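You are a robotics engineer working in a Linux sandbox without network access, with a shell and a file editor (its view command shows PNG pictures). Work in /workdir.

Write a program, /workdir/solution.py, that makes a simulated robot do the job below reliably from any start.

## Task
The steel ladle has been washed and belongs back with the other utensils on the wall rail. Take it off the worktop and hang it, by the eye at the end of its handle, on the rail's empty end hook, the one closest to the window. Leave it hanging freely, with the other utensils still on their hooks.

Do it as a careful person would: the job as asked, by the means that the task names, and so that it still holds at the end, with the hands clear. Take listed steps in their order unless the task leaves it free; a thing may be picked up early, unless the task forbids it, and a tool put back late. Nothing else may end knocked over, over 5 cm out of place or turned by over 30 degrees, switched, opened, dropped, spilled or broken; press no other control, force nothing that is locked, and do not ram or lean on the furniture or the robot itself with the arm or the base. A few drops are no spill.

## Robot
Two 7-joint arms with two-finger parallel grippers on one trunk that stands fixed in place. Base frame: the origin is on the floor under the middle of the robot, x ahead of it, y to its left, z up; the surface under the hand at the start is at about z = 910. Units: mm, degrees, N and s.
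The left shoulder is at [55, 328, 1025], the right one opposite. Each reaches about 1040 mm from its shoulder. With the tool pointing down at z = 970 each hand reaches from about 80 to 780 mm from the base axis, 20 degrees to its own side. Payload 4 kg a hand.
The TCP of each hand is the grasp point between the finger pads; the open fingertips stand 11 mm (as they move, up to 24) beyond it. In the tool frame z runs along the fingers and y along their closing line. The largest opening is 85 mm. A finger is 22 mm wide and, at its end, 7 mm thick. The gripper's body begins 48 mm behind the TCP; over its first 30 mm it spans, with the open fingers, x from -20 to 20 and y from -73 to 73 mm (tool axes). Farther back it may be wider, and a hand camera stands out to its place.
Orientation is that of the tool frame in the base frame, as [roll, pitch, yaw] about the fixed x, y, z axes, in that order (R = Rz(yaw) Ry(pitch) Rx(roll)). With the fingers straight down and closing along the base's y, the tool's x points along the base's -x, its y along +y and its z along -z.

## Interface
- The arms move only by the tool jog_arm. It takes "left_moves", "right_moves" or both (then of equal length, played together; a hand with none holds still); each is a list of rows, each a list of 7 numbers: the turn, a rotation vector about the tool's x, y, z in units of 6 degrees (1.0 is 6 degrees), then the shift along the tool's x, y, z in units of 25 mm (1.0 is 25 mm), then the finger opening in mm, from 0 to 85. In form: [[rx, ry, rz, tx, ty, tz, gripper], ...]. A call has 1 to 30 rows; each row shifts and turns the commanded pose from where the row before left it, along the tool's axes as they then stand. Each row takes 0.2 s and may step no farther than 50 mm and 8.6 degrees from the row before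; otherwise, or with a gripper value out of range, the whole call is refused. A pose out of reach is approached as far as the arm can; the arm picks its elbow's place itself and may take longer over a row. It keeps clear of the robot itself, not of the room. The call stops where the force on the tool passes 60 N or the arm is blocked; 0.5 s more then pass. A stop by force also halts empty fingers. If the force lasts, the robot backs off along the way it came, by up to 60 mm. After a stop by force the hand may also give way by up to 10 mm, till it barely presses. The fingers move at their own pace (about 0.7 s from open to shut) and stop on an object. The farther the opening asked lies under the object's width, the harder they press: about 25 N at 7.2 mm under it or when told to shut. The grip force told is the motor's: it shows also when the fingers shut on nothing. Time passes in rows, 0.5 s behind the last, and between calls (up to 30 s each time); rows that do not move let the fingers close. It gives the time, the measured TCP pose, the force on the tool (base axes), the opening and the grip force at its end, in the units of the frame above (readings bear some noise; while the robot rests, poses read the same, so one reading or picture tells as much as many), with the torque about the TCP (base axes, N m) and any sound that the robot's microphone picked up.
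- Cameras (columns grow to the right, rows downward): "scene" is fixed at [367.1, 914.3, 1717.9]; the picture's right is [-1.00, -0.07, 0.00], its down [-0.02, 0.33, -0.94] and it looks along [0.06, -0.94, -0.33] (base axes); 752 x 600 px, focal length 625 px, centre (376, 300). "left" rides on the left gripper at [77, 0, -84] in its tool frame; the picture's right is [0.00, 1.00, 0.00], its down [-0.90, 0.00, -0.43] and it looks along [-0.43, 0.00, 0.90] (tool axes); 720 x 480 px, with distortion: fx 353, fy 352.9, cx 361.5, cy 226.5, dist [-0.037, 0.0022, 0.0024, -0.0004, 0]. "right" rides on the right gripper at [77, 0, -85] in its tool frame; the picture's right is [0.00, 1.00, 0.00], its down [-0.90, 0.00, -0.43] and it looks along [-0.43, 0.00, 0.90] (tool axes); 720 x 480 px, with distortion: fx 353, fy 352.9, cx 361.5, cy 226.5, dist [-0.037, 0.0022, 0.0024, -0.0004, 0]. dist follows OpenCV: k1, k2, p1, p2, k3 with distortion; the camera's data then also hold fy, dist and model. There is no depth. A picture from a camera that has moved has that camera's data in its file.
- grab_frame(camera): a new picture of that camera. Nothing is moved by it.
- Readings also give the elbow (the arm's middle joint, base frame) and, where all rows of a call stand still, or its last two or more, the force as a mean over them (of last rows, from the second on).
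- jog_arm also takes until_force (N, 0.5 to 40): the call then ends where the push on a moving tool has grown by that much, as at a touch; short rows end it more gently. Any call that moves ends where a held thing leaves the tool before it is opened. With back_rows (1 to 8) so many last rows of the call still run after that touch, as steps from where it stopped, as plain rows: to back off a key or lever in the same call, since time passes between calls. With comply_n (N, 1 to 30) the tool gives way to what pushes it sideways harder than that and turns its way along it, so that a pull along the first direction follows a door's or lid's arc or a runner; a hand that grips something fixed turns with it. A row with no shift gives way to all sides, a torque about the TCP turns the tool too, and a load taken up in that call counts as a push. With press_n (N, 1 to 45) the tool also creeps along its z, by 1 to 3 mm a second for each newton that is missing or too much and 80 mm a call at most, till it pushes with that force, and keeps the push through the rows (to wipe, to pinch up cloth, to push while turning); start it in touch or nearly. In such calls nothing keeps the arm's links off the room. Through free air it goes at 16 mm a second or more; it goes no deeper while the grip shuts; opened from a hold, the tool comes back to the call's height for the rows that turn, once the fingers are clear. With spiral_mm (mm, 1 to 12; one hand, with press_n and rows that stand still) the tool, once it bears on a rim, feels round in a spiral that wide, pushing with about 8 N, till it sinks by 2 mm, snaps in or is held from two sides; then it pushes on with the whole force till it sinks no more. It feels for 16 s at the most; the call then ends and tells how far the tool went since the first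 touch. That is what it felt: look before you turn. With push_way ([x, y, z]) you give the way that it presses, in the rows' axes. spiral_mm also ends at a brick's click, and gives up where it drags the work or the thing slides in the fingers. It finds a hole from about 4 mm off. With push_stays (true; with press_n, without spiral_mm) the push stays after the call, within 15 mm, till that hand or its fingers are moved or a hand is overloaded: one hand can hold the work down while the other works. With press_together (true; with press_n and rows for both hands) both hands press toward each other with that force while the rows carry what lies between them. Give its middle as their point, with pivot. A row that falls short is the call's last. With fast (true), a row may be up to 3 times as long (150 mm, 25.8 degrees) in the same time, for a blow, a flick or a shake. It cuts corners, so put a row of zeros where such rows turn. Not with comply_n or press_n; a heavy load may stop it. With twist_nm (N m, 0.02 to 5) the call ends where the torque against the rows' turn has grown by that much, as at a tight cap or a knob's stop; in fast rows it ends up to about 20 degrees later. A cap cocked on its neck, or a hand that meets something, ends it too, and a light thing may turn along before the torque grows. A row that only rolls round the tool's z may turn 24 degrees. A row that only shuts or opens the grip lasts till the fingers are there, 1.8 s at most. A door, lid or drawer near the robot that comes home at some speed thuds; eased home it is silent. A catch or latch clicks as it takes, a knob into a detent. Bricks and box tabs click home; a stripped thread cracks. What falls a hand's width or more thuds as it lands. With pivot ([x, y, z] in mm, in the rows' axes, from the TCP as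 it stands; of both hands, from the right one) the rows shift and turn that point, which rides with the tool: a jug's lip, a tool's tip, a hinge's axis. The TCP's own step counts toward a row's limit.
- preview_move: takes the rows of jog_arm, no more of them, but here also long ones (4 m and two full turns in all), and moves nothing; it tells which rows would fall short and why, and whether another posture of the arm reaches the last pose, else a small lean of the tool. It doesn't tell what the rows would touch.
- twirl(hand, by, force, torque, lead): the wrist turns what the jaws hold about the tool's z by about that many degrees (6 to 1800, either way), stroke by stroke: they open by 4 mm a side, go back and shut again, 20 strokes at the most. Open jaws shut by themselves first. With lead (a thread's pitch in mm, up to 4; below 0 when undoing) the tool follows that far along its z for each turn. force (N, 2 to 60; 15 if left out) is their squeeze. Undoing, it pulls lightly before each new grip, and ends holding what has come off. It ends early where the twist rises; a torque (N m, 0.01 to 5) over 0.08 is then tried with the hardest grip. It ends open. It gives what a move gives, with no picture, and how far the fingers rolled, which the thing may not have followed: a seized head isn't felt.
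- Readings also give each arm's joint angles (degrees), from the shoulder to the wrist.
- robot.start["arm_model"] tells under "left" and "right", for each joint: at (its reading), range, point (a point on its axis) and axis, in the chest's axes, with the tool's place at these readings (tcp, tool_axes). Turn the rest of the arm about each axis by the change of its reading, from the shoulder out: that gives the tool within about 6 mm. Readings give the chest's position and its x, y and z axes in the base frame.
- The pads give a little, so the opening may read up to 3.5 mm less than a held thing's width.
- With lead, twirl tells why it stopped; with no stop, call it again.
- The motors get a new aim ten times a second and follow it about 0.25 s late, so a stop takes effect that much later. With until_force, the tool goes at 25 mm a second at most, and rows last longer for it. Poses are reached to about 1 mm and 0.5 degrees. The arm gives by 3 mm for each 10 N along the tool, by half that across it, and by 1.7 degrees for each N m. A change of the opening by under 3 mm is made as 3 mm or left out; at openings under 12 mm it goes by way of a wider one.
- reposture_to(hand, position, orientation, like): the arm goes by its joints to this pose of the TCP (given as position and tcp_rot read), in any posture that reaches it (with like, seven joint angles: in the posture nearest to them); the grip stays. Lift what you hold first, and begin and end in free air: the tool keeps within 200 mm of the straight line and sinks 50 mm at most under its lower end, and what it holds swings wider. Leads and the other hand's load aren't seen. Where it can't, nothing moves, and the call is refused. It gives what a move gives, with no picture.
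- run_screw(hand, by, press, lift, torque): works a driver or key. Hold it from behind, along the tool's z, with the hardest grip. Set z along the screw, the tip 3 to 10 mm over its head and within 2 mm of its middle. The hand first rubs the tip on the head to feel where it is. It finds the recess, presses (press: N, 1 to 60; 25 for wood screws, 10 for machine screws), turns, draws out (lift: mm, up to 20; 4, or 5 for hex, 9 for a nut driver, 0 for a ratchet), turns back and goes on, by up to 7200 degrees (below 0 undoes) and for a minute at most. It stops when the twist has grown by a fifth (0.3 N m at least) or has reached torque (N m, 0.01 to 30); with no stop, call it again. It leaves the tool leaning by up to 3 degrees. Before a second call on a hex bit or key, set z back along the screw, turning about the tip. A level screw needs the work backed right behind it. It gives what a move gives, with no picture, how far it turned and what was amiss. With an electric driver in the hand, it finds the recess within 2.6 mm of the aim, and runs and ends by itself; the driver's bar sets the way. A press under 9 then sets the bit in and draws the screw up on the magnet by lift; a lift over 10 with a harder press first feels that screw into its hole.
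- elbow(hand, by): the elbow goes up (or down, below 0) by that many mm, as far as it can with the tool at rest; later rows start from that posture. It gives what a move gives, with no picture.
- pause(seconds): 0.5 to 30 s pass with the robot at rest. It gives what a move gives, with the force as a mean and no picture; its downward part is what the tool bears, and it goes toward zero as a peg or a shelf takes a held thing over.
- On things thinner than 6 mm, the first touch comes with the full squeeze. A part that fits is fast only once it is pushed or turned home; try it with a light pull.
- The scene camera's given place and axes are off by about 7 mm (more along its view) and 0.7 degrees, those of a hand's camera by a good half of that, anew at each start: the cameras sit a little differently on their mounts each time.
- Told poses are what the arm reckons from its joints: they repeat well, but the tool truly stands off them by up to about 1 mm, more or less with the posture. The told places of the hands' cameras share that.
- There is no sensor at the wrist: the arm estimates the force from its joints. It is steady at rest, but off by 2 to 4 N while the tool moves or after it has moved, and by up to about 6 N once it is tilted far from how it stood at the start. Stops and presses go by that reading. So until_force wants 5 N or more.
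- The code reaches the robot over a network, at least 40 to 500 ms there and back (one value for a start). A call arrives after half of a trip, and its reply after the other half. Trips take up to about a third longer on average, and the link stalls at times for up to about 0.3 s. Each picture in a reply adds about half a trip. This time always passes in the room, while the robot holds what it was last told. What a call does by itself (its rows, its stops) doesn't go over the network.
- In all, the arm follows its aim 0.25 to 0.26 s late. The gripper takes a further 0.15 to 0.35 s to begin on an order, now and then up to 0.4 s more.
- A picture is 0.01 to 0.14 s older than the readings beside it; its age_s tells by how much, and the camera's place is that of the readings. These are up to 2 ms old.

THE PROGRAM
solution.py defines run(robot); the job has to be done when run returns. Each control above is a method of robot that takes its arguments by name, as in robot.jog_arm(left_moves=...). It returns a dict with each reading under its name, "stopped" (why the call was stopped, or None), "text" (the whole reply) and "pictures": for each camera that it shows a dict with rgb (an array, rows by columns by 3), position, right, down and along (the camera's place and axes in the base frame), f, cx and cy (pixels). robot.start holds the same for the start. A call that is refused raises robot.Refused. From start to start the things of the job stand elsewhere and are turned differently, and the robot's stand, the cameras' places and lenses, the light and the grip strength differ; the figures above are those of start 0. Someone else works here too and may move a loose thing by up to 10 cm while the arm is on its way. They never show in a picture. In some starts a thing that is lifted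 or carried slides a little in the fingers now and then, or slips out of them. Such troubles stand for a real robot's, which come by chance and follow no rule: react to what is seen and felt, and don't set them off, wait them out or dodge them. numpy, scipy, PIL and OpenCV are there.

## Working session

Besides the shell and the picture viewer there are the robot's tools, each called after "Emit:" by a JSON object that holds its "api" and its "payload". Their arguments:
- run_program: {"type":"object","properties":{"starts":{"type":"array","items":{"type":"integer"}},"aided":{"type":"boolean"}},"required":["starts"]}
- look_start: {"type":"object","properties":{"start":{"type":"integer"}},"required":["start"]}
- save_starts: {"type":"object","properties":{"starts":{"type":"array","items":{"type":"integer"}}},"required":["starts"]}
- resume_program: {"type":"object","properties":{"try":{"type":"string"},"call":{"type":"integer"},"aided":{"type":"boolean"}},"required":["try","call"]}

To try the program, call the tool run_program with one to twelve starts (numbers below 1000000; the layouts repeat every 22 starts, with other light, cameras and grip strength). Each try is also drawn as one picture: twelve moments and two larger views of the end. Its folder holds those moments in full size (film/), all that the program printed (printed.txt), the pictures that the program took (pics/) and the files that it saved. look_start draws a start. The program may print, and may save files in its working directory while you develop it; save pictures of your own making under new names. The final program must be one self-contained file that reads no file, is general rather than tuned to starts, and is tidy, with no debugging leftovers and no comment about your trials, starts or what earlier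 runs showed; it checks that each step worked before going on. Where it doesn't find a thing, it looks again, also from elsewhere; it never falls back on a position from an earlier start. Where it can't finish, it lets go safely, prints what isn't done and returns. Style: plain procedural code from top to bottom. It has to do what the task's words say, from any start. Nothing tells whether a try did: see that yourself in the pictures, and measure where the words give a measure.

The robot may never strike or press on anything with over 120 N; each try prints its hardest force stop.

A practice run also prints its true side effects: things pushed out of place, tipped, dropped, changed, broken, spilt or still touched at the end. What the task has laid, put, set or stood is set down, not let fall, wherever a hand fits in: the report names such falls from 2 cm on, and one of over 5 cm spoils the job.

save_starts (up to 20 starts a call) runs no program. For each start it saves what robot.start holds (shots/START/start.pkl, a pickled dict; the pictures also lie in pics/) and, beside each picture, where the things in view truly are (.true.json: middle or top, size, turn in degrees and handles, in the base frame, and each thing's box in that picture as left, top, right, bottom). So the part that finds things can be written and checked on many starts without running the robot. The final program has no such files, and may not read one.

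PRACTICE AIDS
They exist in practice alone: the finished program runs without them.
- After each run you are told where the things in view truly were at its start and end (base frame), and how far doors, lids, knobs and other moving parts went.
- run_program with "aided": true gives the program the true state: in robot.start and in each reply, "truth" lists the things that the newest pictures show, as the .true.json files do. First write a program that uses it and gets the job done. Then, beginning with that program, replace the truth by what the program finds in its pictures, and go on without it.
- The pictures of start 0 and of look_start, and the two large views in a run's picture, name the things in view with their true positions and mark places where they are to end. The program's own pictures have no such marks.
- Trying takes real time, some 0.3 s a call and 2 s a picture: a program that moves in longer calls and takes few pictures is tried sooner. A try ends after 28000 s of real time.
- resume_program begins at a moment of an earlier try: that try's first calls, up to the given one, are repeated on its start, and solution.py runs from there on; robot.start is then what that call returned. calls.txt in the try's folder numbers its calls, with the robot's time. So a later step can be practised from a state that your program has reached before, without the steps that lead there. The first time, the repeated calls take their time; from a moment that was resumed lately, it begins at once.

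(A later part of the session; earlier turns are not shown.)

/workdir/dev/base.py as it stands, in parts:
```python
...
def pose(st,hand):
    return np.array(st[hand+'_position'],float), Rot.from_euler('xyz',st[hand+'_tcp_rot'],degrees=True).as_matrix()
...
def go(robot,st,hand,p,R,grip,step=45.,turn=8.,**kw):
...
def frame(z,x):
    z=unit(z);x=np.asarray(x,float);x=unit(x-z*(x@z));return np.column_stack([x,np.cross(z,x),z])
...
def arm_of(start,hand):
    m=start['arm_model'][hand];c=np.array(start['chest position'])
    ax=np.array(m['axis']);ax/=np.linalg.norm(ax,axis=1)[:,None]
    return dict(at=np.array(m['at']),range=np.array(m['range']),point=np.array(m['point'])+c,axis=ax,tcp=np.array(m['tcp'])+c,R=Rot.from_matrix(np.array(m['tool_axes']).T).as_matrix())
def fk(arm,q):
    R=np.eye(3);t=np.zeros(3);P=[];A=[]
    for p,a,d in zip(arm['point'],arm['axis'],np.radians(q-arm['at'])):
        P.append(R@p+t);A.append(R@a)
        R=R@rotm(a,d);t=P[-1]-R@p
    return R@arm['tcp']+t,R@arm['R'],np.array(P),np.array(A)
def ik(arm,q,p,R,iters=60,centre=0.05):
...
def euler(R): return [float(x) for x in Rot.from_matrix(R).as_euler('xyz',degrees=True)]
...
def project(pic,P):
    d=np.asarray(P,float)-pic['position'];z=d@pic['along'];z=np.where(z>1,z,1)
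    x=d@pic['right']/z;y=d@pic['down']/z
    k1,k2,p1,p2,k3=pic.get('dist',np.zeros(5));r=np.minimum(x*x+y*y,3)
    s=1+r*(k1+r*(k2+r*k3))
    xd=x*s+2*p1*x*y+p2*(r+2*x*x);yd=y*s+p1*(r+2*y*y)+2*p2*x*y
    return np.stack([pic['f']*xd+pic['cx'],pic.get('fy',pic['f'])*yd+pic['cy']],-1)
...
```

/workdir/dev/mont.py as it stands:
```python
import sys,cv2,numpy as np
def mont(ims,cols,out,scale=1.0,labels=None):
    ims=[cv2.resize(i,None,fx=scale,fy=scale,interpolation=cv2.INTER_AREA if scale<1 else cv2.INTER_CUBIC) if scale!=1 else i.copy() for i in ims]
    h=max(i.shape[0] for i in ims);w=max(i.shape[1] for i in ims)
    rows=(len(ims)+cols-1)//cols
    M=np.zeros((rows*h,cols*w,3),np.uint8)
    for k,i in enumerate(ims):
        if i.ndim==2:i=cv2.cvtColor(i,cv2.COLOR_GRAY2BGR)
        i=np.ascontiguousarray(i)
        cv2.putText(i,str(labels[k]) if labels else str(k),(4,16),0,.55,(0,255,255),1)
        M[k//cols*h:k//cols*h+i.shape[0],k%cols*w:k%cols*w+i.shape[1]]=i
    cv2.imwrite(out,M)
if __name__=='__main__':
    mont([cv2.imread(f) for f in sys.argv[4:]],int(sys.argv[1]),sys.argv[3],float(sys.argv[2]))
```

View /workdir/pics/a.png

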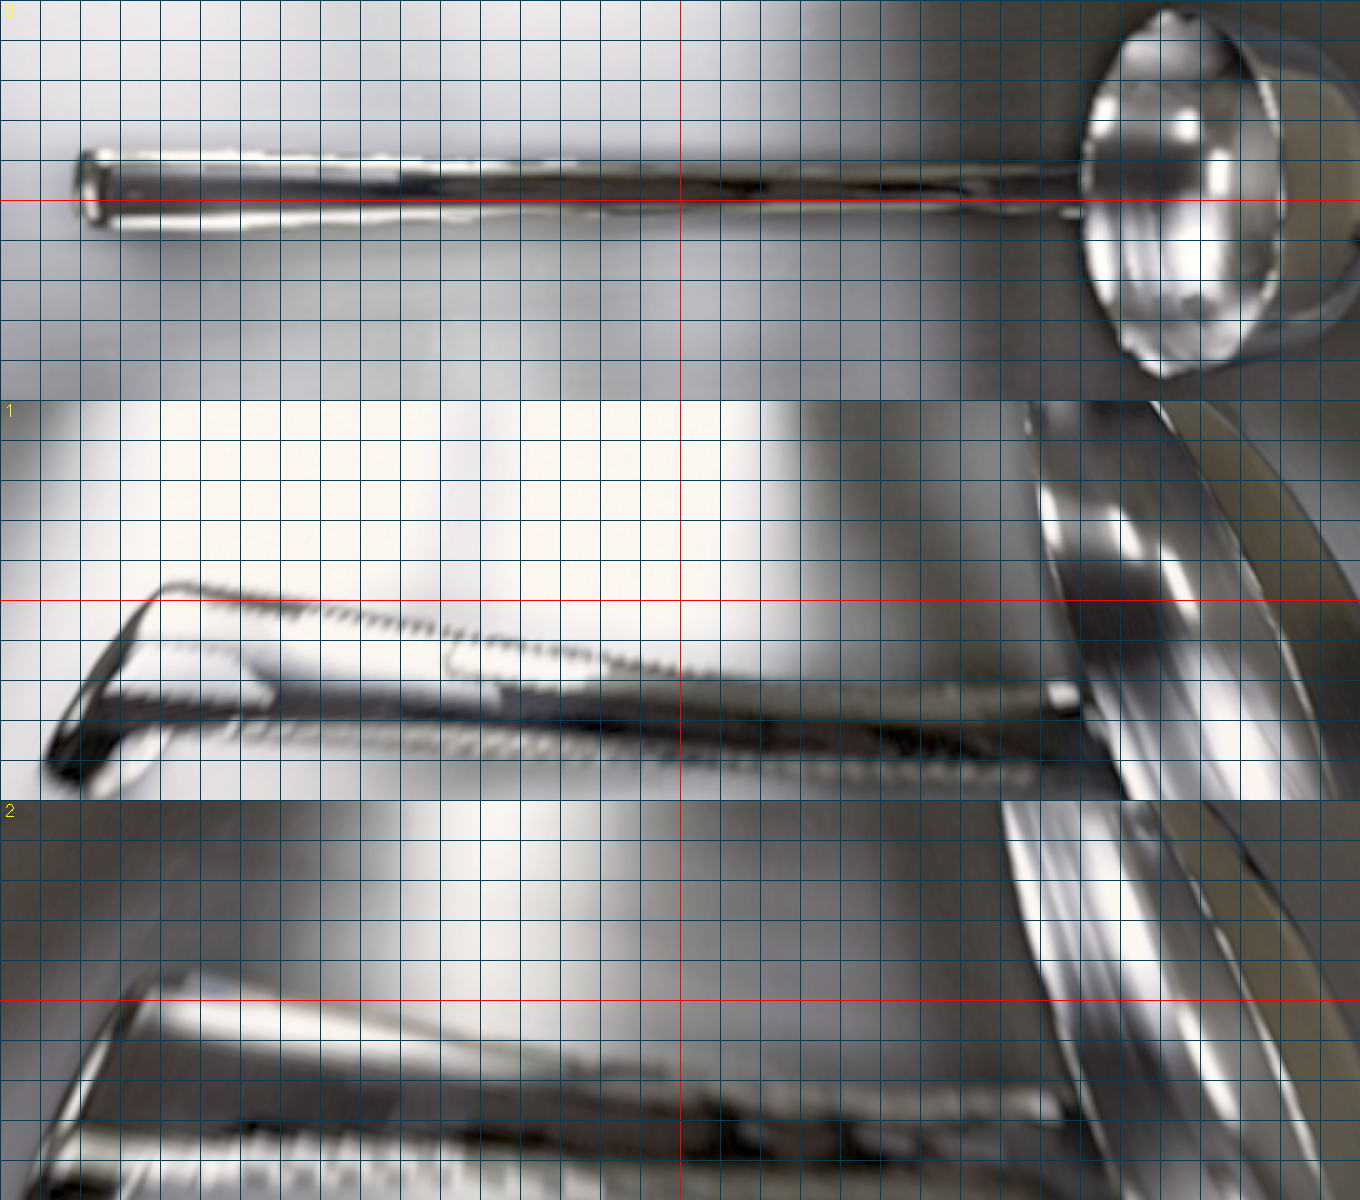

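```bash
cd /workdir; cat > dev/k2.py <<'EOF'
import sys;sys.path.insert(0,'dev')
from base import *
np.set_printoptions(suppress=True,precision=0,linewidth=150)
s=pickle.load(open('shots/3/start.pkl','rb'))
A={h:arm_of(s,h) for h in('left','right')}
def aim(yaw,pitch):
    y,p=np.radians([yaw,pitch]);return frame([np.cos(y)*np.cos(p),np.sin(y)*np.cos(p),np.sin(p)],[0,0,1])
N=np.array([0,30,0,100,0,-40,0.])
for x,y,z,yl in [(520,0,1150,-45),(520,-50,1150,-45),(480,-100,1150,-60),(480,-50,1150,-60),(500,-50,1180,-50),(540,50,1150,-35),(450,-100,1200,-60),(520,-100,1200,-55),(560,0,1200,-45)]:
    ql,e,m=ik(A['left'],N,np.array([x,y,z]),aim(yl,0));out=f'{x,y,z,yl} L {ql} {e:.0f} {m:.0f} |'
    for pit,back in((0,0),(15,0),(15,90)):
        R=aim(yl+90,pit)
        qr,e,m=ik(A['right'],N,np.array([x,y,z+105])-aim(yl+90,0)[:,2]*back,R);out+=f' {qr} {e:.0f} {m:.0f} |'
    print(out)
for p in ([892,-480,1490],[792,-430,1490],[600,-430,1490],[450,-430,1450],[450,-400,1350]):
    for pit in(0,15,25):
        q,e,m=ik(A['right'],N,np.array(p),aim(0,pit));print(p,pit,q,round(e),round(m))
EOF
python3 dev/k2.py
```

```text
(520, 0, 1150, -45) L [  6.  18. -23. 135.  20. -61.  -2.] 0 10 | [  1.   3. -24. 125.  31. -41. -23.] 0 20 | [  5.  15. -24. 131.  19. -70.  -5.] 0 14 | [-10.   6. -28. 144.  28. -76. -12.] 0 1 |
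(520, -50, 1150, -45) L [ 16.  21. -22. 131.  10. -60.   3.] 0 14 | [ -9.   1. -23. 127.  45. -47. -34.] 0 18 | [ -6.  13. -24. 134.  29. -73. -11.] 0 11 | [-23.   4. -26. 145.  42. -81. -19.] 3 0 |
(480, -100, 1150, -60) L [ 10.  23. -27. 127.  29. -57.  -5.] 0 18 | [  1. -12. -19. 137.  17. -37. -17.] 0 8 | [  1.   4. -26. 145.   3. -74.   0.] 13 0 | [-13. -16. -24. 145.  18. -72. -18.] 182 0 |
(480, -50, 1150, -60) L [  1.  21. -27. 131.  39. -60. -10.] 0 14 | [ 10.  -8. -25. 133.  -8. -36.   3.] 0 12 | [ 15.   7. -26. 142. -10. -75.   9.] 0 3 | [  2.  -9. -36. 145.  -9. -72.  -0.] 130 0 |
(500, -50, 1180, -50) L [  9.  15. -25. 130.  20. -54.  -6.] 0 15 | [ -2.  -7. -20. 127.  38. -37. -34.] 0 18 | [ -0.   5. -24. 136.  18. -66. -10.] 0 9 | [-15.  -9. -22. 145.  33. -71. -25.] 22 0 |
(540, 50, 1150, -35) L [  7.  16. -21. 138.   9. -63.   2.] 0 7 | [ -1.  12. -28. 115.  45. -42. -31.] 0 30 | [  4.  22. -26. 121.  32. -67. -11.] 0 24 | [-11.  15. -28. 133.  40. -74. -16.] 0 12 |
(450, -100, 1200, -60) L [  7.  14. -32. 127.  29. -50. -12.] 0 18 | [  7. -22. -14. 132.  24. -23. -28.] 0 13 | [  1. -11. -24. 143.   4. -58.  -8.] 0 2 | [ -4. -31. -14. 145.  24. -52. -29.] 88 0 |
(520, -100, 1200, -55) L [ 11.  18. -25. 120.  27. -47. -11.] 0 25 | [ -4. -10. -15. 125.  46. -35. -43.] 0 20 | [ -5.   0. -20. 134.  22. -62. -16.] 0 11 | [-18. -13. -15. 144.  38. -68. -32.] 0 1 |
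(560, 0, 1200, -45) L [  3.  14. -22. 125.  28. -50. -13.] 0 20 | [ -1.   4. -24. 113.  43. -34. -37.] 0 32 | [  3.  13. -22. 121.  24. -59. -13.] 0 24 | [-10.   2. -24. 133.  34. -66. -23.] 0 12 |
[892, -480, 1490] 0 [-28.  44. -60.  26.  40.  30.   4.] 0 24
[892, -480, 1490] 15 [-29.  39. -35.  46.  58.  -7. -38.] 0 44
[892, -480, 1490] 25 [-19.  38.  -9.  52.  30. -27. -27.] 0 50
[792, -430, 1490] 0 [-43.  25. -55.  60.  33.  15. -12.] 0 58
[792, -430, 1490] 15 [-20.  19. -10.  74.  33. -20. -31.] 0 71
[792, -430, 1490] 25 [-16.  22.  -5.  79.  19. -37. -18.] 0 66
[600, -430, 1490] 0 [ 72. -29.  52.  90.  70.  24. -44.] 0 55
[600, -430, 1490] 15 [-13.  -7.   8. 103.  46. -30. -47.] 0 42
[600, -430, 1490] 25 [-19.  -3.   2. 109.  27. -46. -29.] 0 36
[450, -430, 1450] 0 [ 42. -41.  25. 108.  59.  26. -38.] 0 37
[450, -430, 1450] 15 [ -2. -30.  21. 122.  56. -28. -48.] 0 23
[450, -430, 1450] 25 [-18. -22.  15. 130.  41. -52. -37.] 0 15
[450, -400, 1350] 0 [ 13. -35.  20. 127.  51.  -5. -39.] 0 18
[450, -400, 1350] 15 [-16. -24.  12. 140.  39. -48. -31.] 0 5
[450, -400, 1350] 25 [-26. -14.   6. 145.  30. -73. -22.] 26 0
```

```bash
cd /workdir; cat >> dev/base.py <<'EOF'
def aim(yaw,pitch):
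    y,p=np.radians([yaw,pitch]);return frame([np.cos(y)*np.cos(p),np.sin(y)*np.cos(p),np.sin(p)],[0,0,1])
def down(az):
    return frame([0,0,-1],[np.cos(np.radians(az)),np.sin(np.radians(az)),0])
def natural(robot,st,hand,p,R,seed):
    q,e,m=ik(arm_of(robot.start,hand),seed,np.array(p,float),R)
    st=robot.reposture_to(hand=hand,position=[float(x) for x in p],orientation=euler(R),like=[float(x) for x in q])
    print('nat',hand,st[hand+'_joint angles'],np.round(q),round(e),st['stopped'],st['clock']);return st
def hold(robot,hand,grip,n=5):
    st=robot.jog_arm(**{hand+'_moves':[[0,0,0,0,0,0,grip]]*n})
    print('hold',hand,st[hand+'_gripper_width'],st[hand+'_gripper_force'],st[hand+'_force'],st[hand+'_wrist_torque'],st['stopped']);return st
EOF
cat > dev/e3.py <<'EOF'
def run(robot):
    st=robot.start
    pics=[]
    def snap(hand):
        r=robot.grab_frame(camera=hand);P=r['pictures'][hand];P['hand']=hand;P['tcp']=pose(st,hand);P['tcps']={h:pose(st,h) for h in('left','right')};P['open']=st[hand+'_gripper_width'];P['truth']=[t for t in r['truth'] if t['name']=='ladle'];pics.append(P);print(len(pics)-1,P['truth'])
        return P['truth'][0]
    st=natural(robot,st,'right',[560,-400,1380],aim(0,10),[0,10,0,110,0,-40,0])
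    st=natural(robot,st,'left',[430,120,1200],down(-30),[20,20,0,90,0,70,0])
    L=snap('left')
    z=np.array([0,0,1.])
    for k in range(2):
        c=np.array(L['centre']);a=np.radians(L['yaw']);u=np.array([np.cos(a),np.sin(a),0])
        g=c+u*15;az=(L['yaw']+180+30+180)%360-180-30
        cur=np.degrees(np.arctan2(*pose(st,'left')[1][1::-1,0]))
        st=go(robot,st,'left',[g[0],g[1],1150 if k==0 else 1030],down(az),85)
        L=snap('left')
    c=np.array(L['centre']);a=np.radians(L['yaw']);u=np.array([np.cos(a),np.sin(a),0]);g=c+u*15
    st=go(robot,st,'left',[g[0],g[1],945],down(az),40,step=25)
    snap('left')
    st=go(robot,st,'left',[g[0],g[1],925],down(az),40,step=1.5,until_force=6)
    print(st['text'])
    p,R=pose(st,'left')
    st=go(robot,st,'left',[g[0],g[1],935.5],down(az),40,step=2)
    st=hold(robot,'left',0,8)
    snap('left')
    st=go(robot,st,'left',[g[0],g[1],1000],down(az),0,step=10)
    st=hold(robot,'left',0,4)
    snap('left')
    st=go(robot,st,'left',[470,100,1120],down(az),0,step=25)
    st=go(robot,st,'left',[470,100,1120],down(-40),0,step=25,turn=6)
    HL=np.array([550,40,1190.])
    st=go(robot,st,'left',HL,aim(-40,0),0,step=25,turn=5)
    st=hold(robot,'left',0,4)
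    snap('left')
    RL=aim(-40,0);n=-RL[:,2];w=aim(50,0)[:,2]
    E=HL+z*160
    for p,R in [(E-w*200-z*60,aim(50,0)),(E-w*150-z*160,aim(40,-10)),(E-w*100-z*50,aim(50,10)),(E-w*50-z*50,aim(50,15)),(E-w*60-n*50-z*50,aim(75,15)),(E-w*60+n*50-z*40,aim(25,15))]:
        st=go(robot,st,'right',p,R,85,step=40)
        snap('right')
    pickle.dump(pics,open('pics.pkl','wb'))
EOF
cat dev/base.py dev/e3.py > solution.py
```

```text
(no output)
```

Emit:
{"api": "run_program", "payload": {"starts": [5], "aided": true}}

```text
start 5: the program crashed; ended at 0 s after 1 calls; force stops 0; side effects: none; picture: runs/006_start5/film.png
truly, at the start (base frame, mm): ladle middle [301.0, 27.0, 954.0], turned 76.0 degrees; left utensil rail hook top [792.0, -430.0, 1555.0], turned -90.0 degrees; dishwasher tablet middle [530.0, -191.0, 917.0], turned 90.0 degrees; greasy plate middle [600.0, 300.0, 920.0], turned 90.0 degrees; dishwasher tablet middle [530.0, -131.0, 917.0], turned 115.0 degrees; dishwasher tablet middle [530.0, -71.0, 917.0], turned 140.0 degrees
truly, at the end (base frame, mm): ladle middle [301.0, 27.0, 954.0], turned 76.0 degrees; left utensil rail hook top [792.0, -430.0, 1555.0], turned -90.0 degrees; dishwasher tablet middle [530.0, -191.0, 917.0], turned 90.0 degrees; greasy plate middle [600.0, 300.0, 920.0], turned 90.0 degrees; dishwasher tablet middle [530.0, -131.0, 917.0], turned 115.0 degrees; dishwasher tablet middle [530.0, -71.0, 917.0], turned 140.0 degrees
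Traceback (most recent call last):
  File "solution.py", line 110, in run
    st=natural(robot,st,'right',[560,-400,1380],aim(0,10),[0,10,0,110,0,-40,0])
  File "solution.py", line 99, in natural
    st=robot.reposture_to(hand=hand,position=[float(x) for x in p],orientation=euler(R),like=[float(x) for x in q])
Refused: it found no way there; nothing moved
```

```bash
cd /workdir; cat > dev/k3.py <<'EOF'
import sys;sys.path.insert(0,'dev')
from base import *
np.set_printoptions(suppress=True,precision=0,linewidth=150)
for sn,h,p,R,seed in [(5,'right',[560,-400,1380],aim(0,10),[0,10,0,110,0,-40,0]),(12,'right',[560,-400,1380],aim(0,10),[0,10,0,110,0,-40,0]),(5,'left',[430,120,1200],down(-30),[20,20,0,90,0,70,0])]:
    s=pickle.load(open(f'shots/{sn}/start.pkl','rb'));A=arm_of(s,h)
    q,e,m=ik(A,seed,np.array(p,float),R);print(q,e,m)
    for t in np.linspace(0,1,9):
        qq=A['at']+(q-A['at'])*t;pp,RR,P,_=fk(A,qq);print('  ',qq,pp,P[3],np.round(RR[:,2]*10))
EOF
python3 dev/k3.py
```

```text
[ -9. -12.   9. 123.  32. -34. -28.] 1.131167190277687e-12 22.306591380546607
   [-110.  -22.  -76.   90.  -21.   95. -148.] [ 374. -335. 1129.] [ 106. -173. 1413.] [  0.   0. -10.]
   [ -97.  -21.  -66.   94.  -15.   79. -133.] [ 402. -395. 1142.] [  70. -175. 1416.] [  2.  -2. -10.]
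   [ -84.  -20.  -55.   98.   -8.   63. -118.] [ 430. -449. 1172.] [  38. -185. 1419.] [ 4. -4. -9.]
   [ -72.  -18.  -44.  102.   -2.   47. -103.] [ 459. -490. 1212.] [  10. -202. 1423.] [ 5. -5. -7.]
   [-59. -17. -34. 106.   5.  30. -88.] [ 488. -514. 1255.] [ -11. -224. 1426.] [ 7. -5. -5.]
   [-46. -16. -23. 110.  12.  14. -73.] [ 516. -518. 1297.] [ -26. -248. 1429.] [ 8. -5. -3.]
   [-34. -15. -12. 114.  18.  -2. -58.] [ 540. -499. 1333.] [ -33. -274. 1431.] [ 9. -4. -1.]
   [-21. -14.  -2. 119.  25. -18. -43.] [ 557. -459. 1361.] [ -34. -299. 1434.] [10. -2.  0.]
   [ -9. -12.   9. 123.  32. -34. -28.] [ 560. -400. 1380.] [ -29. -322. 1436.] [10.  0.  2.]
[ -9. -12.   9. 123.  32. -34. -28.] 7.773023697196268e-13 22.349069114646056
   [114. -39.  62.  93.  35. 105. 132.] [ 374. -335. 1129.] [ 176. -565. 1354.] [  0.   0. -10.]
   [ 99. -36.  56.  96.  35.  87. 112.] [ 413. -325. 1151.] [ 106. -568. 1368.] [  3.   1. -10.]
   [ 84. -33.  49. 100.  34.  70.  92.] [ 454. -324. 1187.] [  43. -552. 1382.] [ 5.  2. -8.]
   [ 68. -29.  42. 104.  34.  53.  72.] [ 490. -329. 1231.] [  -8. -520. 1394.] [ 7.  1. -7.]
   [ 53. -26.  36. 108.  34.  35.  52.] [ 518. -337. 1274.] [ -43. -478. 1405.] [ 9.  1. -5.]
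   [ 38. -22.  29. 111.  33.  18.  32.] [ 540. -347. 1312.] [ -61. -431. 1415.] [ 9.  1. -3.]
   [ 22. -19.  22. 115.  33.   0.  12.] [ 555. -360. 1342.] [ -63. -387. 1423.] [10.  0. -1.]
   [  7. -16.  16. 119.  32. -17.  -8.] [ 562. -377. 1364.] [ -51. -349. 1430.] [10.  0.  0.]
   [ -9. -12.   9. 123.  32. -34. -28.] [ 560. -400. 1380.] [ -29. -322. 1436.] [10. -0.  2.]
[ 27.  17.  -3.  58.   1. 105.  -0.] 3.3224274626679897e-13 11.891712736889673
   [-107.  -15.  -83.   90.  -15.   92. -157.] [ 374.  335. 1129.] [  82.  219. 1430.] [ -0.  -0. -10.]
   [ -90.  -11.  -73.   86.  -13.   94. -137.] [ 375.  316. 1166.] [  50.  246. 1437.] [  1.  -0. -10.]
   [ -73.   -7.  -63.   82.  -11.   95. -118.] [ 377.  301. 1195.] [  36.  280. 1442.] [  1.  -1. -10.]
   [-56.  -3. -53.  78.  -9.  97. -98.] [ 383.  287. 1214.] [  39.  313. 1445.] [  1.  -1. -10.]
   [-40.   1. -43.  74.  -7.  98. -79.] [ 394.  270. 1224.] [  59.  338. 1446.] [  1.  -1. -10.]
   [-23.   5. -33.  70.  -5. 100. -59.] [ 409.  247. 1225.] [  89.  349. 1444.] [  1.  -1. -10.]
   [ -6.   9. -23.  66.  -3. 102. -39.] [ 422.  214. 1219.] [ 123.  342. 1441.] [  0.  -1. -10.]
   [ 11.  13. -13.  62.  -1. 103. -20.] [ 431.  171. 1210.] [ 153.  318. 1435.] [  0.  -1. -10.]
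   [ 27.  17.  -3.  58.   1. 105.  -0.] [ 430.  120. 1200.] [ 171.  278. 1427.] [ -0.   0. -10.]
```

```bash
cd /workdir; cat >> dev/base.py <<'EOF'
def natural(robot,st,hand,p,R,seed,piece=60):
    arm=arm_of(robot.start,hand)
    q,e,m=ik(arm,seed,np.array(p,float),R);q0=np.array(st[hand+'_joint angles'])
    n=int(np.ceil(np.abs(q-q0).max()/piece))
    for i in range(1,n+1):
        qq=q0+(q-q0)*i/n;pp,RR,_,_=fk(arm,qq)
        try:
            st=robot.reposture_to(hand=hand,position=[float(x) for x in pp],orientation=euler(RR),like=[float(x) for x in qq])
            print('nat',hand,st[hand+'_joint angles'],np.round(qq),round(e),st['stopped'],st['clock'])
        except robot.Refused as ex: print('refused',np.round(qq),ex)
    return st
EOF
sed -i 's/\[560,-400,1380\],aim(0,10)/[660,-420,1380],aim(0,10)/' dev/e3.py; cat dev/base.py dev/e3.py > solution.py
```

```text
(no output)
```

Emit:
{"api": "run_program", "payload": {"starts": [5], "aided": true}}

```text
start 5: the program ran to its end; ended at 64 s after 37 calls; force stops 0; side effects: ladle is still touched; picture: runs/007_start5/film.png
truly, at the start (base frame, mm): ladle middle [301.0, 27.0, 954.0], turned 76.0 degrees; left utensil rail hook top [792.0, -430.0, 1555.0], turned -90.0 degrees; dishwasher tablet middle [530.0, -191.0, 917.0], turned 90.0 degrees; greasy plate middle [600.0, 300.0, 920.0], turned 90.0 degrees; dishwasher tablet middle [530.0, -131.0, 917.0], turned 115.0 degrees; dishwasher tablet middle [530.0, -71.0, 917.0], turned 140.0 degrees
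truly, at the end (base frame, mm): ladle middle [537.0, 53.0, 1201.0], turned -39.0 degrees; left utensil rail hook top [792.0, -430.0, 1555.0], turned -90.0 degrees; dishwasher tablet middle [530.0, -71.0, 917.0], turned 140.0 degrees; dishwasher tablet middle [530.0, -131.0, 917.0], turned 115.0 degrees; dishwasher tablet middle [530.0, -191.0, 917.0], turned 90.0 degrees; greasy plate middle [600.0, 300.0, 920.0], turned 90.0 degrees
0, 993.0]]}]
go left [ 470  100 1120] err [ 0.8  0.4 -0.3] 0.3 None [18.8, 23.0, -16.9, 65.1, 6.3, 92.9, 70.0] [0.0, 2.1, -1.6] 12.8 39.1
go left [ 470  100 1120] err [-0.4 -0.9 -0.2] 0.4 None [26.4, 21.7, -4.8, 66.0, 2.0, 92.1, 9.1] [0.7, 0.0, -0.8] 12.8 42.1
go left [ 550.   40. 1190.] err [ 0.5  1.2 -0.4] 0.1 None [28.2, 10.2, 10.1, 132.1, -153.5, 55.6, 162.6] [-1.0, -0.2, 3.6] 12.8 47.5
hold left 12.8 23.3 [-0.9, -0.3, 4.1] [0.3, 0.69, -0.05] None
6 [{'name': 'ladle', 'centre': [537.0, 53.0, 1201.0], 'size': [309.0, 82.0, 87.0], 'yaw': -39.0, 'tilt': 96, 'foot_top_z': [1043.0, 1360.0], 'handles': [[552.0, 39.0, 1260.0]]}]
go right [ 421. -113. 1290.] err [ 0.2  0.5 -0.1] 0.4 None [53.4, -25.7, 37.6, 133.4, 68.2, -32.4, -46.5] [0.7, -1.0, 0.2] 85.1 53.1
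7 [{'name': 'ladle', 'centre': [537.0, 53.0, 1201.0], 'size': [309.0, 82.0, 87.0], 'yaw': -39.0, 'tilt': 96, 'foot_top_z': [1043.0, 1360.0], 'handles': [[552.0, 39.0, 1260.0]]}]
go right [ 454.  -75. 1190.] err [ 0.2 -0.4 -0.1] 0.3 None [31.8, -10.7, 10.4, 138.9, 35.5, -32.3, -25.8] [-1.3, 0.4, 1.7] 85.1 55.0
8 [{'name': 'ladle', 'centre': [537.0, 53.0, 1201.0], 'size': [309.0, 82.0, 87.0], 'yaw': -39.0, 'tilt': 96, 'foot_top_z': [1043.0, 1360.0], 'handles': [[552.0, 39.0, 1260.0]]}]
go right [ 486.  -37. 1300.] err [-0.3  0.5  0.5] 0.1 None [31.6, -1.5, 16.8, 130.5, 41.7, -58.7, -31.3] [-1.2, -1.8, 0.9] 85.1 57.1
9 [{'name': 'ladle', 'centre': [537.0, 53.0, 1201.0], 'size': [309.0, 82.0, 87.0], 'yaw': -39.0, 'tilt': 96, 'foot_top_z': [1043.0, 1360.0], 'handles': [[552.0, 39.0, 1260.0]]}]
go right [ 518.    2. 1300.] err [-0.5 -0.5  0.2] 0.2 None [33.8, 8.3, 14.6, 126.8, 31.7, -67.0, -24.6] [-1.0, -0.9, 1.0] 85.1 58.6
10 [{'name': 'ladle', 'centre': [537.0, 53.0, 1201.0], 'size': [309.0, 82.0, 87.0], 'yaw': -39.0, 'tilt': 96, 'foot_top_z': [1043.0, 1360.0], 'handles': [[553.0, 39.0, 1260.0]]}]
go right [ 550.  -38. 1300.] err [ 0.5  0.8 -0.3] 0.1 None [14.5, 23.3, 19.2, 105.4, 64.9, -94.3, -52.6] [-0.6, -1.1, 1.1] 85.1 60.7
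11 [{'name': 'ladle', 'centre': [537.0, 53.0, 1201.0], 'size': [309.0, 82.0, 87.0], 'yaw': -39.0, 'tilt': 96, 'foot_top_z': [1043.0, 1360.0], 'handles': [[552.0, 39.0, 1260.0]]}]
go right [ 473.   26. 1310.] err [ 0.3 -0.8  0.3] 0.3 None [56.0, 5.2, -2.2, 127.2, -35.8, -64.9, 26.6] [1.2, -0.1, 1.3] 85.1 63.9
12 [{'name': 'ladle', 'centre': [537.0, 53.0, 1201.0], 'size': [309.0, 82.0, 87.0], 'yaw': -39.0, 'tilt': 96, 'foot_top_z': [1043.0, 1360.0], 'handles': [[552.0, 39.0, 1260.0]]}]
```

```bash
cd /workdir; grep -v "^left_\|^right_\|^chest" runs/007_start5/printed.txt | cut -c1-220 | head -28; python3 - <<'EOF'
import pickle,sys,cv2,numpy as np
sys.path.insert(0,'dev')
from mont import mont
P=pickle.load(open('runs/007_start5/pics.pkl','rb'))
mont([p['rgb'][...,::-1] for p in P[1:]],3,'pics/a.png',0.7,labels=list(range(1,20)))
EOF
```

```text
nat right [-77.1, -13.5, -49.6, 96.5, -3.7, 51.4, -108.5] [ -78.  -14.  -50.   97.   -4.   51. -108.] 0 None 3.1
nat right [-48.5, -5.8, -25.4, 103.3, 8.1, 7.2, -63.3] [-46.  -6. -24. 103.  13.   7. -68.] 0 None 6.2
refused [-15.   2.   2. 110.  30. -36. -28.] it found no way there; nothing moved
nat left [-59.6, -3.7, -55.2, 79.2, -8.8, 96.3, -105.4] [ -62.   -4.  -57.   79.   -9.   96. -105.] 0 None 10.0
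nat left [-20.3, 6.7, -33.6, 68.4, -3.8, 100.6, -53.0] [-17.   6. -30.  69.  -4. 101. -52.] 0 None 13.6
nat left [26.6, 17.0, -4.5, 57.9, 1.4, 105.2, -0.4] [ 27.  17.  -3.  58.   1. 105.  -0.] 0 None 17.2
0 [{'name': 'ladle', 'centre': [301.0, 27.0, 954.0], 'size': [309.0, 82.0, 87.0], 'yaw': 76.0, 'tilt': 0, 'foot_top_z': [910.0, 997.0], 'handles': [[287.0, -27.0, 927.0]]}]
go left [ 305.   42. 1150.] err [ 0.4 -0.3  0.1] 0.4 None [32.8, 10.1, -21.3, 77.0, 3.9, 93.6, 50.1] [-0.6, -0.6, 1.1] 85.1 20.3
1 [{'name': 'ladle', 'centre': [301.0, 27.0, 954.0], 'size': [309.0, 82.0, 87.0], 'yaw': 76.0, 'tilt': 0, 'foot_top_z': [910.0, 997.0], 'handles': [[287.0, -27.0, 927.0]]}]
go left [ 305.   42. 1030.] err [-0.6  0.  -0.4] 0.0 None [32.1, 12.2, -21.5, 96.8, 4.6, 71.9, 49.4] [0.8, -0.9, 1.7] 85.1 22.1
2 [{'name': 'ladle', 'centre': [301.0, 27.0, 954.0], 'size': [309.0, 82.0, 87.0], 'yaw': 76.0, 'tilt': 0, 'foot_top_z': [910.0, 997.0], 'handles': [[287.0, -27.0, 927.0]]}]
go left [305.  42. 945.] err [-0.2 -0.5  1. ] 0.2 None [33.0, 17.7, -21.1, 106.8, 7.4, 57.0, 46.7] [0.0, 2.2, 1.5] 40.0 24.1
3 [{'name': 'ladle', 'centre': [301.0, 27.0, 954.0], 'size': [309.0, 82.0, 87.0], 'yaw': 76.0, 'tilt': 0, 'foot_top_z': [910.0, 997.0], 'handles': [[287.0, -27.0, 927.0]]}]
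go left [305.  42. 925.] err [ 0.5 -1.4  7.4] 0.2 stopped in row 13 (left hand): the force on the tool changed by as much as was asked; the commanded pose now lies on the row's line, as far along as the tool got [33.3, 1
clock: 27.9
left joints allow a turn about the tool's z of: [190.0, -270.0]
stopped in row 13 (left hand): the force on the tool changed by as much as was asked; the commanded pose now lies on the row's line, as far along as the tool got
go left [305.  42. 936.] err [-0.3  0.8 -0.5] 0.2 None [33.0, 18.3, -21.1, 108.3, 7.9, 54.6, 46.6] [1.6, 1.6, -1.2] 40.0 29.1
hold left 12.8 24.1 [1.4, 2.0, -1.3] [-0.1, 0.25, -0.02] None
4 [{'name': 'ladle', 'centre': [302.0, 27.0, 954.0], 'size': [309.0, 82.0, 87.0], 'yaw': 76.0, 'tilt': 1, 'foot_top_z': [910.0, 998.0], 'handles': [[287.0, -27.0, 927.0]]}]
go left [ 305.   42. 1000.] err [-0.  -0.2 -0.3] 0.3 None [31.8, 13.8, -21.9, 100.7, 5.5, 66.5, 48.3] [1.7, 0.8, -3.0] 12.8 34.6
hold left 12.8 24.0 [1.7, 0.9, -3.0] [0.08, 0.36, -0.07] None
5 [{'name': 'ladle', 'centre': [303.0, 28.0, 1017.0], 'size': [309.0, 82.0, 87.0], 'yaw': 76.0, 'tilt': 2, 'foot_top_z': [967.0, 1067.0], 'handles': [[288.0, -28.0, 993.0]]}]
go left [ 470  100 1120] err [ 0.8  0.4 -0.3] 0.3 None [18.8, 23.0, -16.9, 65.1, 6.3, 92.9, 70.0] [0.0, 2.1, -1.6] 12.8 39.1
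go left [ 470  100 1120] err [-0.4 -0.9 -0.2] 0.4 None [26.4, 21.7, -4.8, 66.0, 2.0, 92.1, 9.1] [0.7, 0.0, -0.8] 12.8 42.1
go left [ 550.   40. 1190.] err [ 0.5  1.2 -0.4] 0.1 None [28.2, 10.2, 10.1, 132.1, -153.5, 55.6, 162.6] [-1.0, -0.2, 3.6] 12.8 47.5
hold left 12.8 23.3 [-0.9, -0.3, 4.1] [0.3, 0.69, -0.05] None
6 [{'name': 'ladle', 'centre': [537.0, 53.0, 1201.0], 'size': [309.0, 82.0, 87.0], 'yaw': -39.0, 'tilt': 96, 'foot_top_z': [1043.0, 1360.0], 'handles': [[552.0, 39.0, 1260.0]]}]
```

View /workdir/pics/a.png

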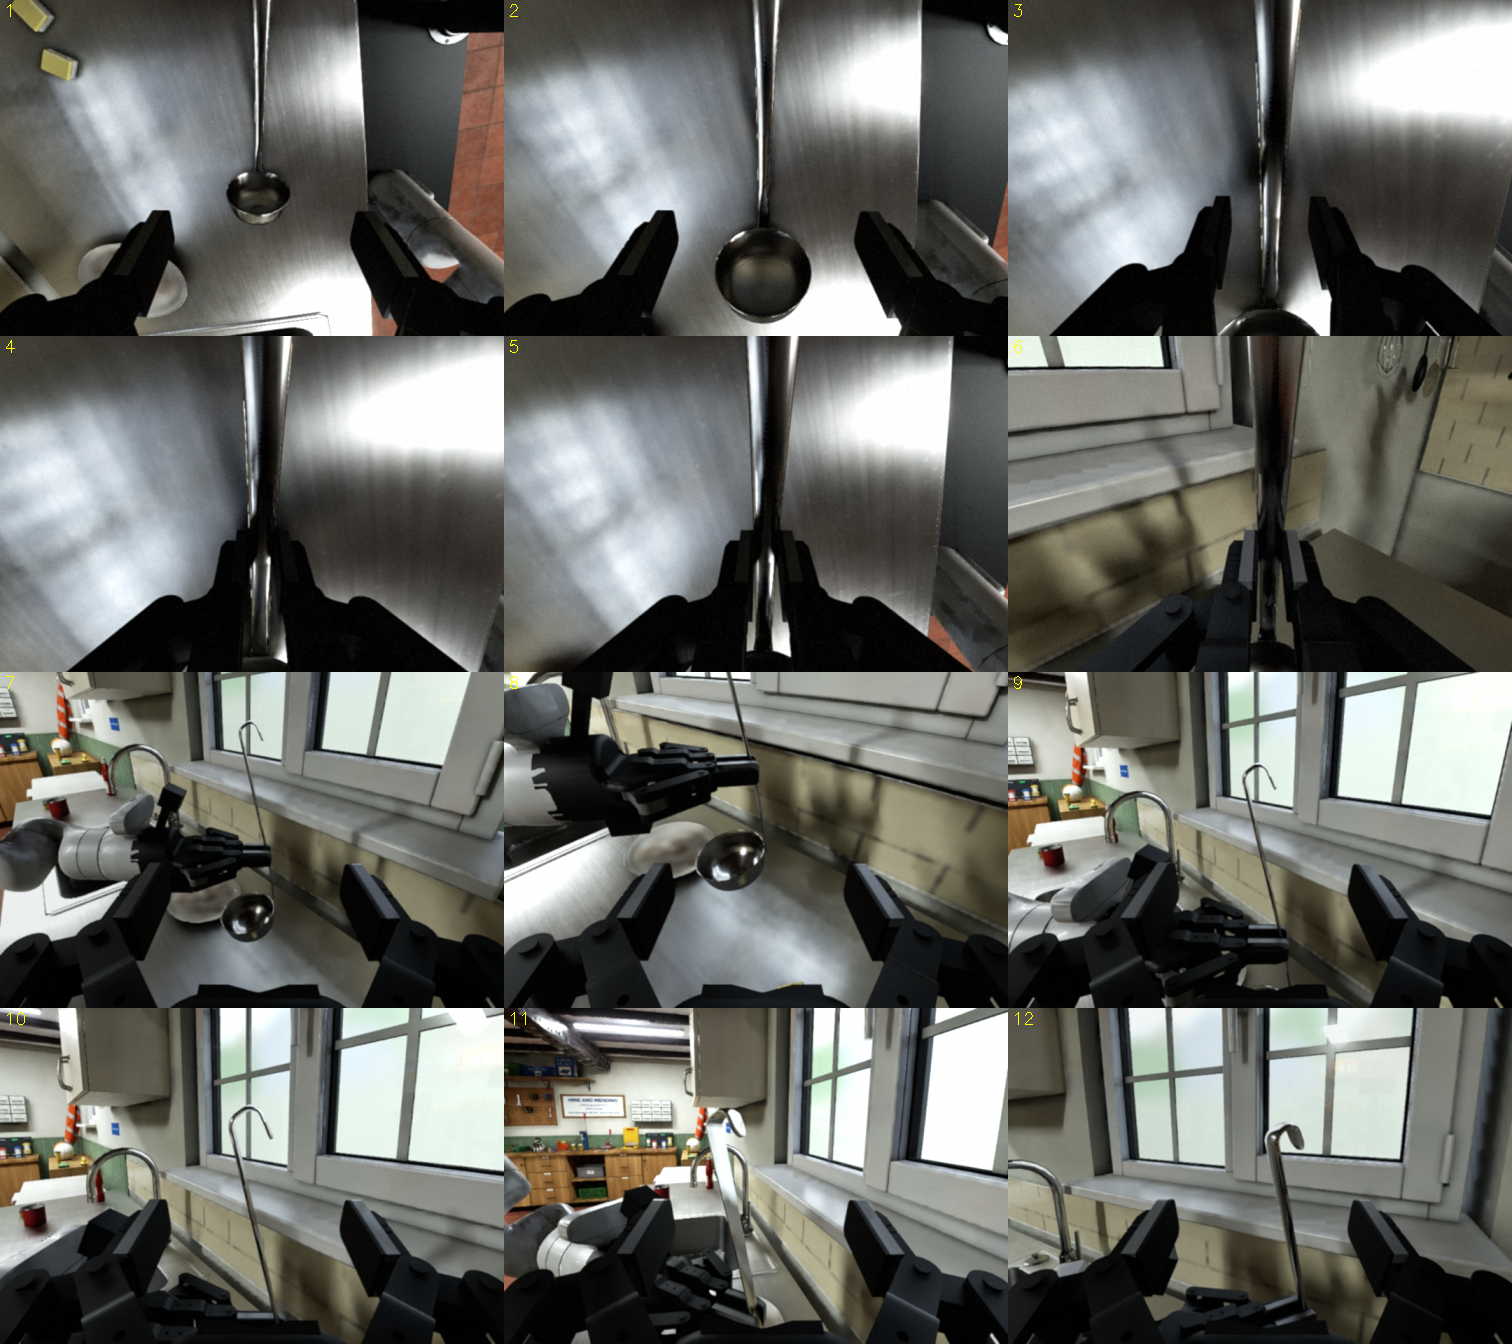

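```bash
cd /workdir; cat > dev/viz.py <<'EOF'
import sys;sys.path.insert(0,'dev')
from base import *
from mont import mont
def plane(pic,o,a,b,w,h,s,g=.6,grid=10):
    X,Y=np.meshgrid(np.arange(-w,w,1/s),np.arange(-h,h,1/s))
    uv=project(pic,o+X[...,None]*a+Y[...,None]*b).astype(np.float32)
    im=cv2.remap(pic['rgb'][...,::-1].copy(),uv[...,0],uv[...,1],cv2.INTER_CUBIC)
    im=(255*(im/255.)**g).astype(np.uint8)
    if grid:
        o=im.copy()
        for k in range(-w,w,grid): cv2.line(o,(int((k+w)*s),0),(int((k+w)*s),int(2*h*s)),(0,0,255) if k==0 else (200,100,0),1)
        for k in range(-h,h,grid): cv2.line(o,(0,int((k+h)*s)),(int(2*w*s),int((k+h)*s)),(0,0,255) if k==0 else (200,100,0),1)
        im=cv2.addWeighted(im,.6,o,.4,0)
    return im
def gam(rgb,g=.6): return np.ascontiguousarray((255*(rgb[...,::-1]/255.)**g).astype(np.uint8))
def dots(im,uv,col=(0,0,255),s=1,off=(0,0),r=1):
    for p in np.reshape(uv,(-1,2)):
        if np.all(np.abs(p)<5000): cv2.circle(im,tuple(int(round(x*16)) for x in ((p-off)+.5)*s-.5),int(r*16),col,-1,cv2.LINE_AA,4)
    return im
EOF
cat > dev/z4.py <<'EOF'
from viz import *
P=pickle.load(open('runs/007_start5/pics.pkl','rb'))
p,R=P[7]['tcps']['left']
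ims=[plane(P[i],p+R[:,0]*10,-R[:,0],-R[:,2],170,60,4) for i in (7,8)]
b=np.hstack([plane(P[i],p+R[:,0]*150,-R[:,0],-R[:,2],28,30,8) for i in (9,10,12)])
mont(ims+[b],1,'pics/a.png')
EOF
PYTHONPATH=dev python3 dev/z4.py
```

```text
Traceback (most recent call last):
  File "/workdir/dev/z4.py", line 1, in <module>
    from viz import *
  File "/workdir/dev/viz.py", line 2, in <module>
    from base import *
  File "/workdir/dev/base.py", line 1, in <module>
    import numpy as np, cv2, pickle
ModuleNotFoundError: No module named 'cv2'
```

View /workdir/pics/a.png

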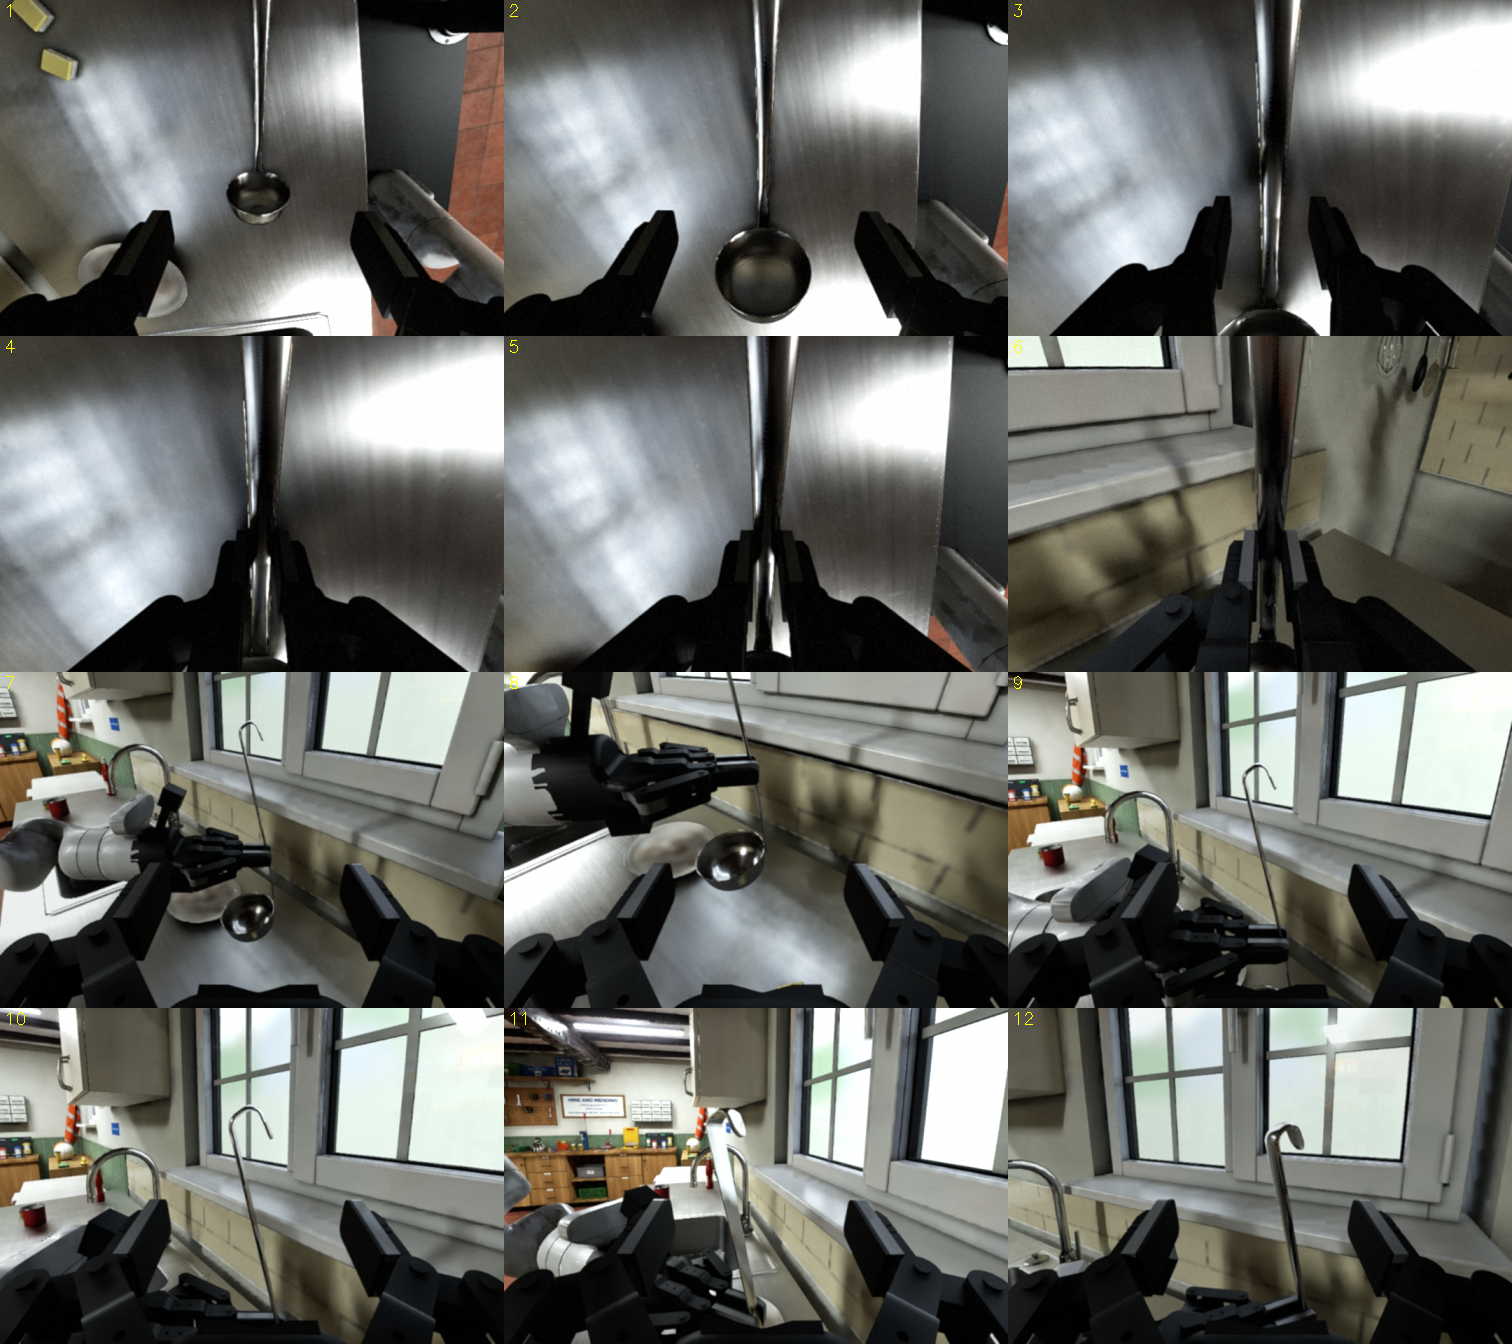

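```bash
cd /workdir; python3 dev/z4.py && echo ok
```

```text
ok
```

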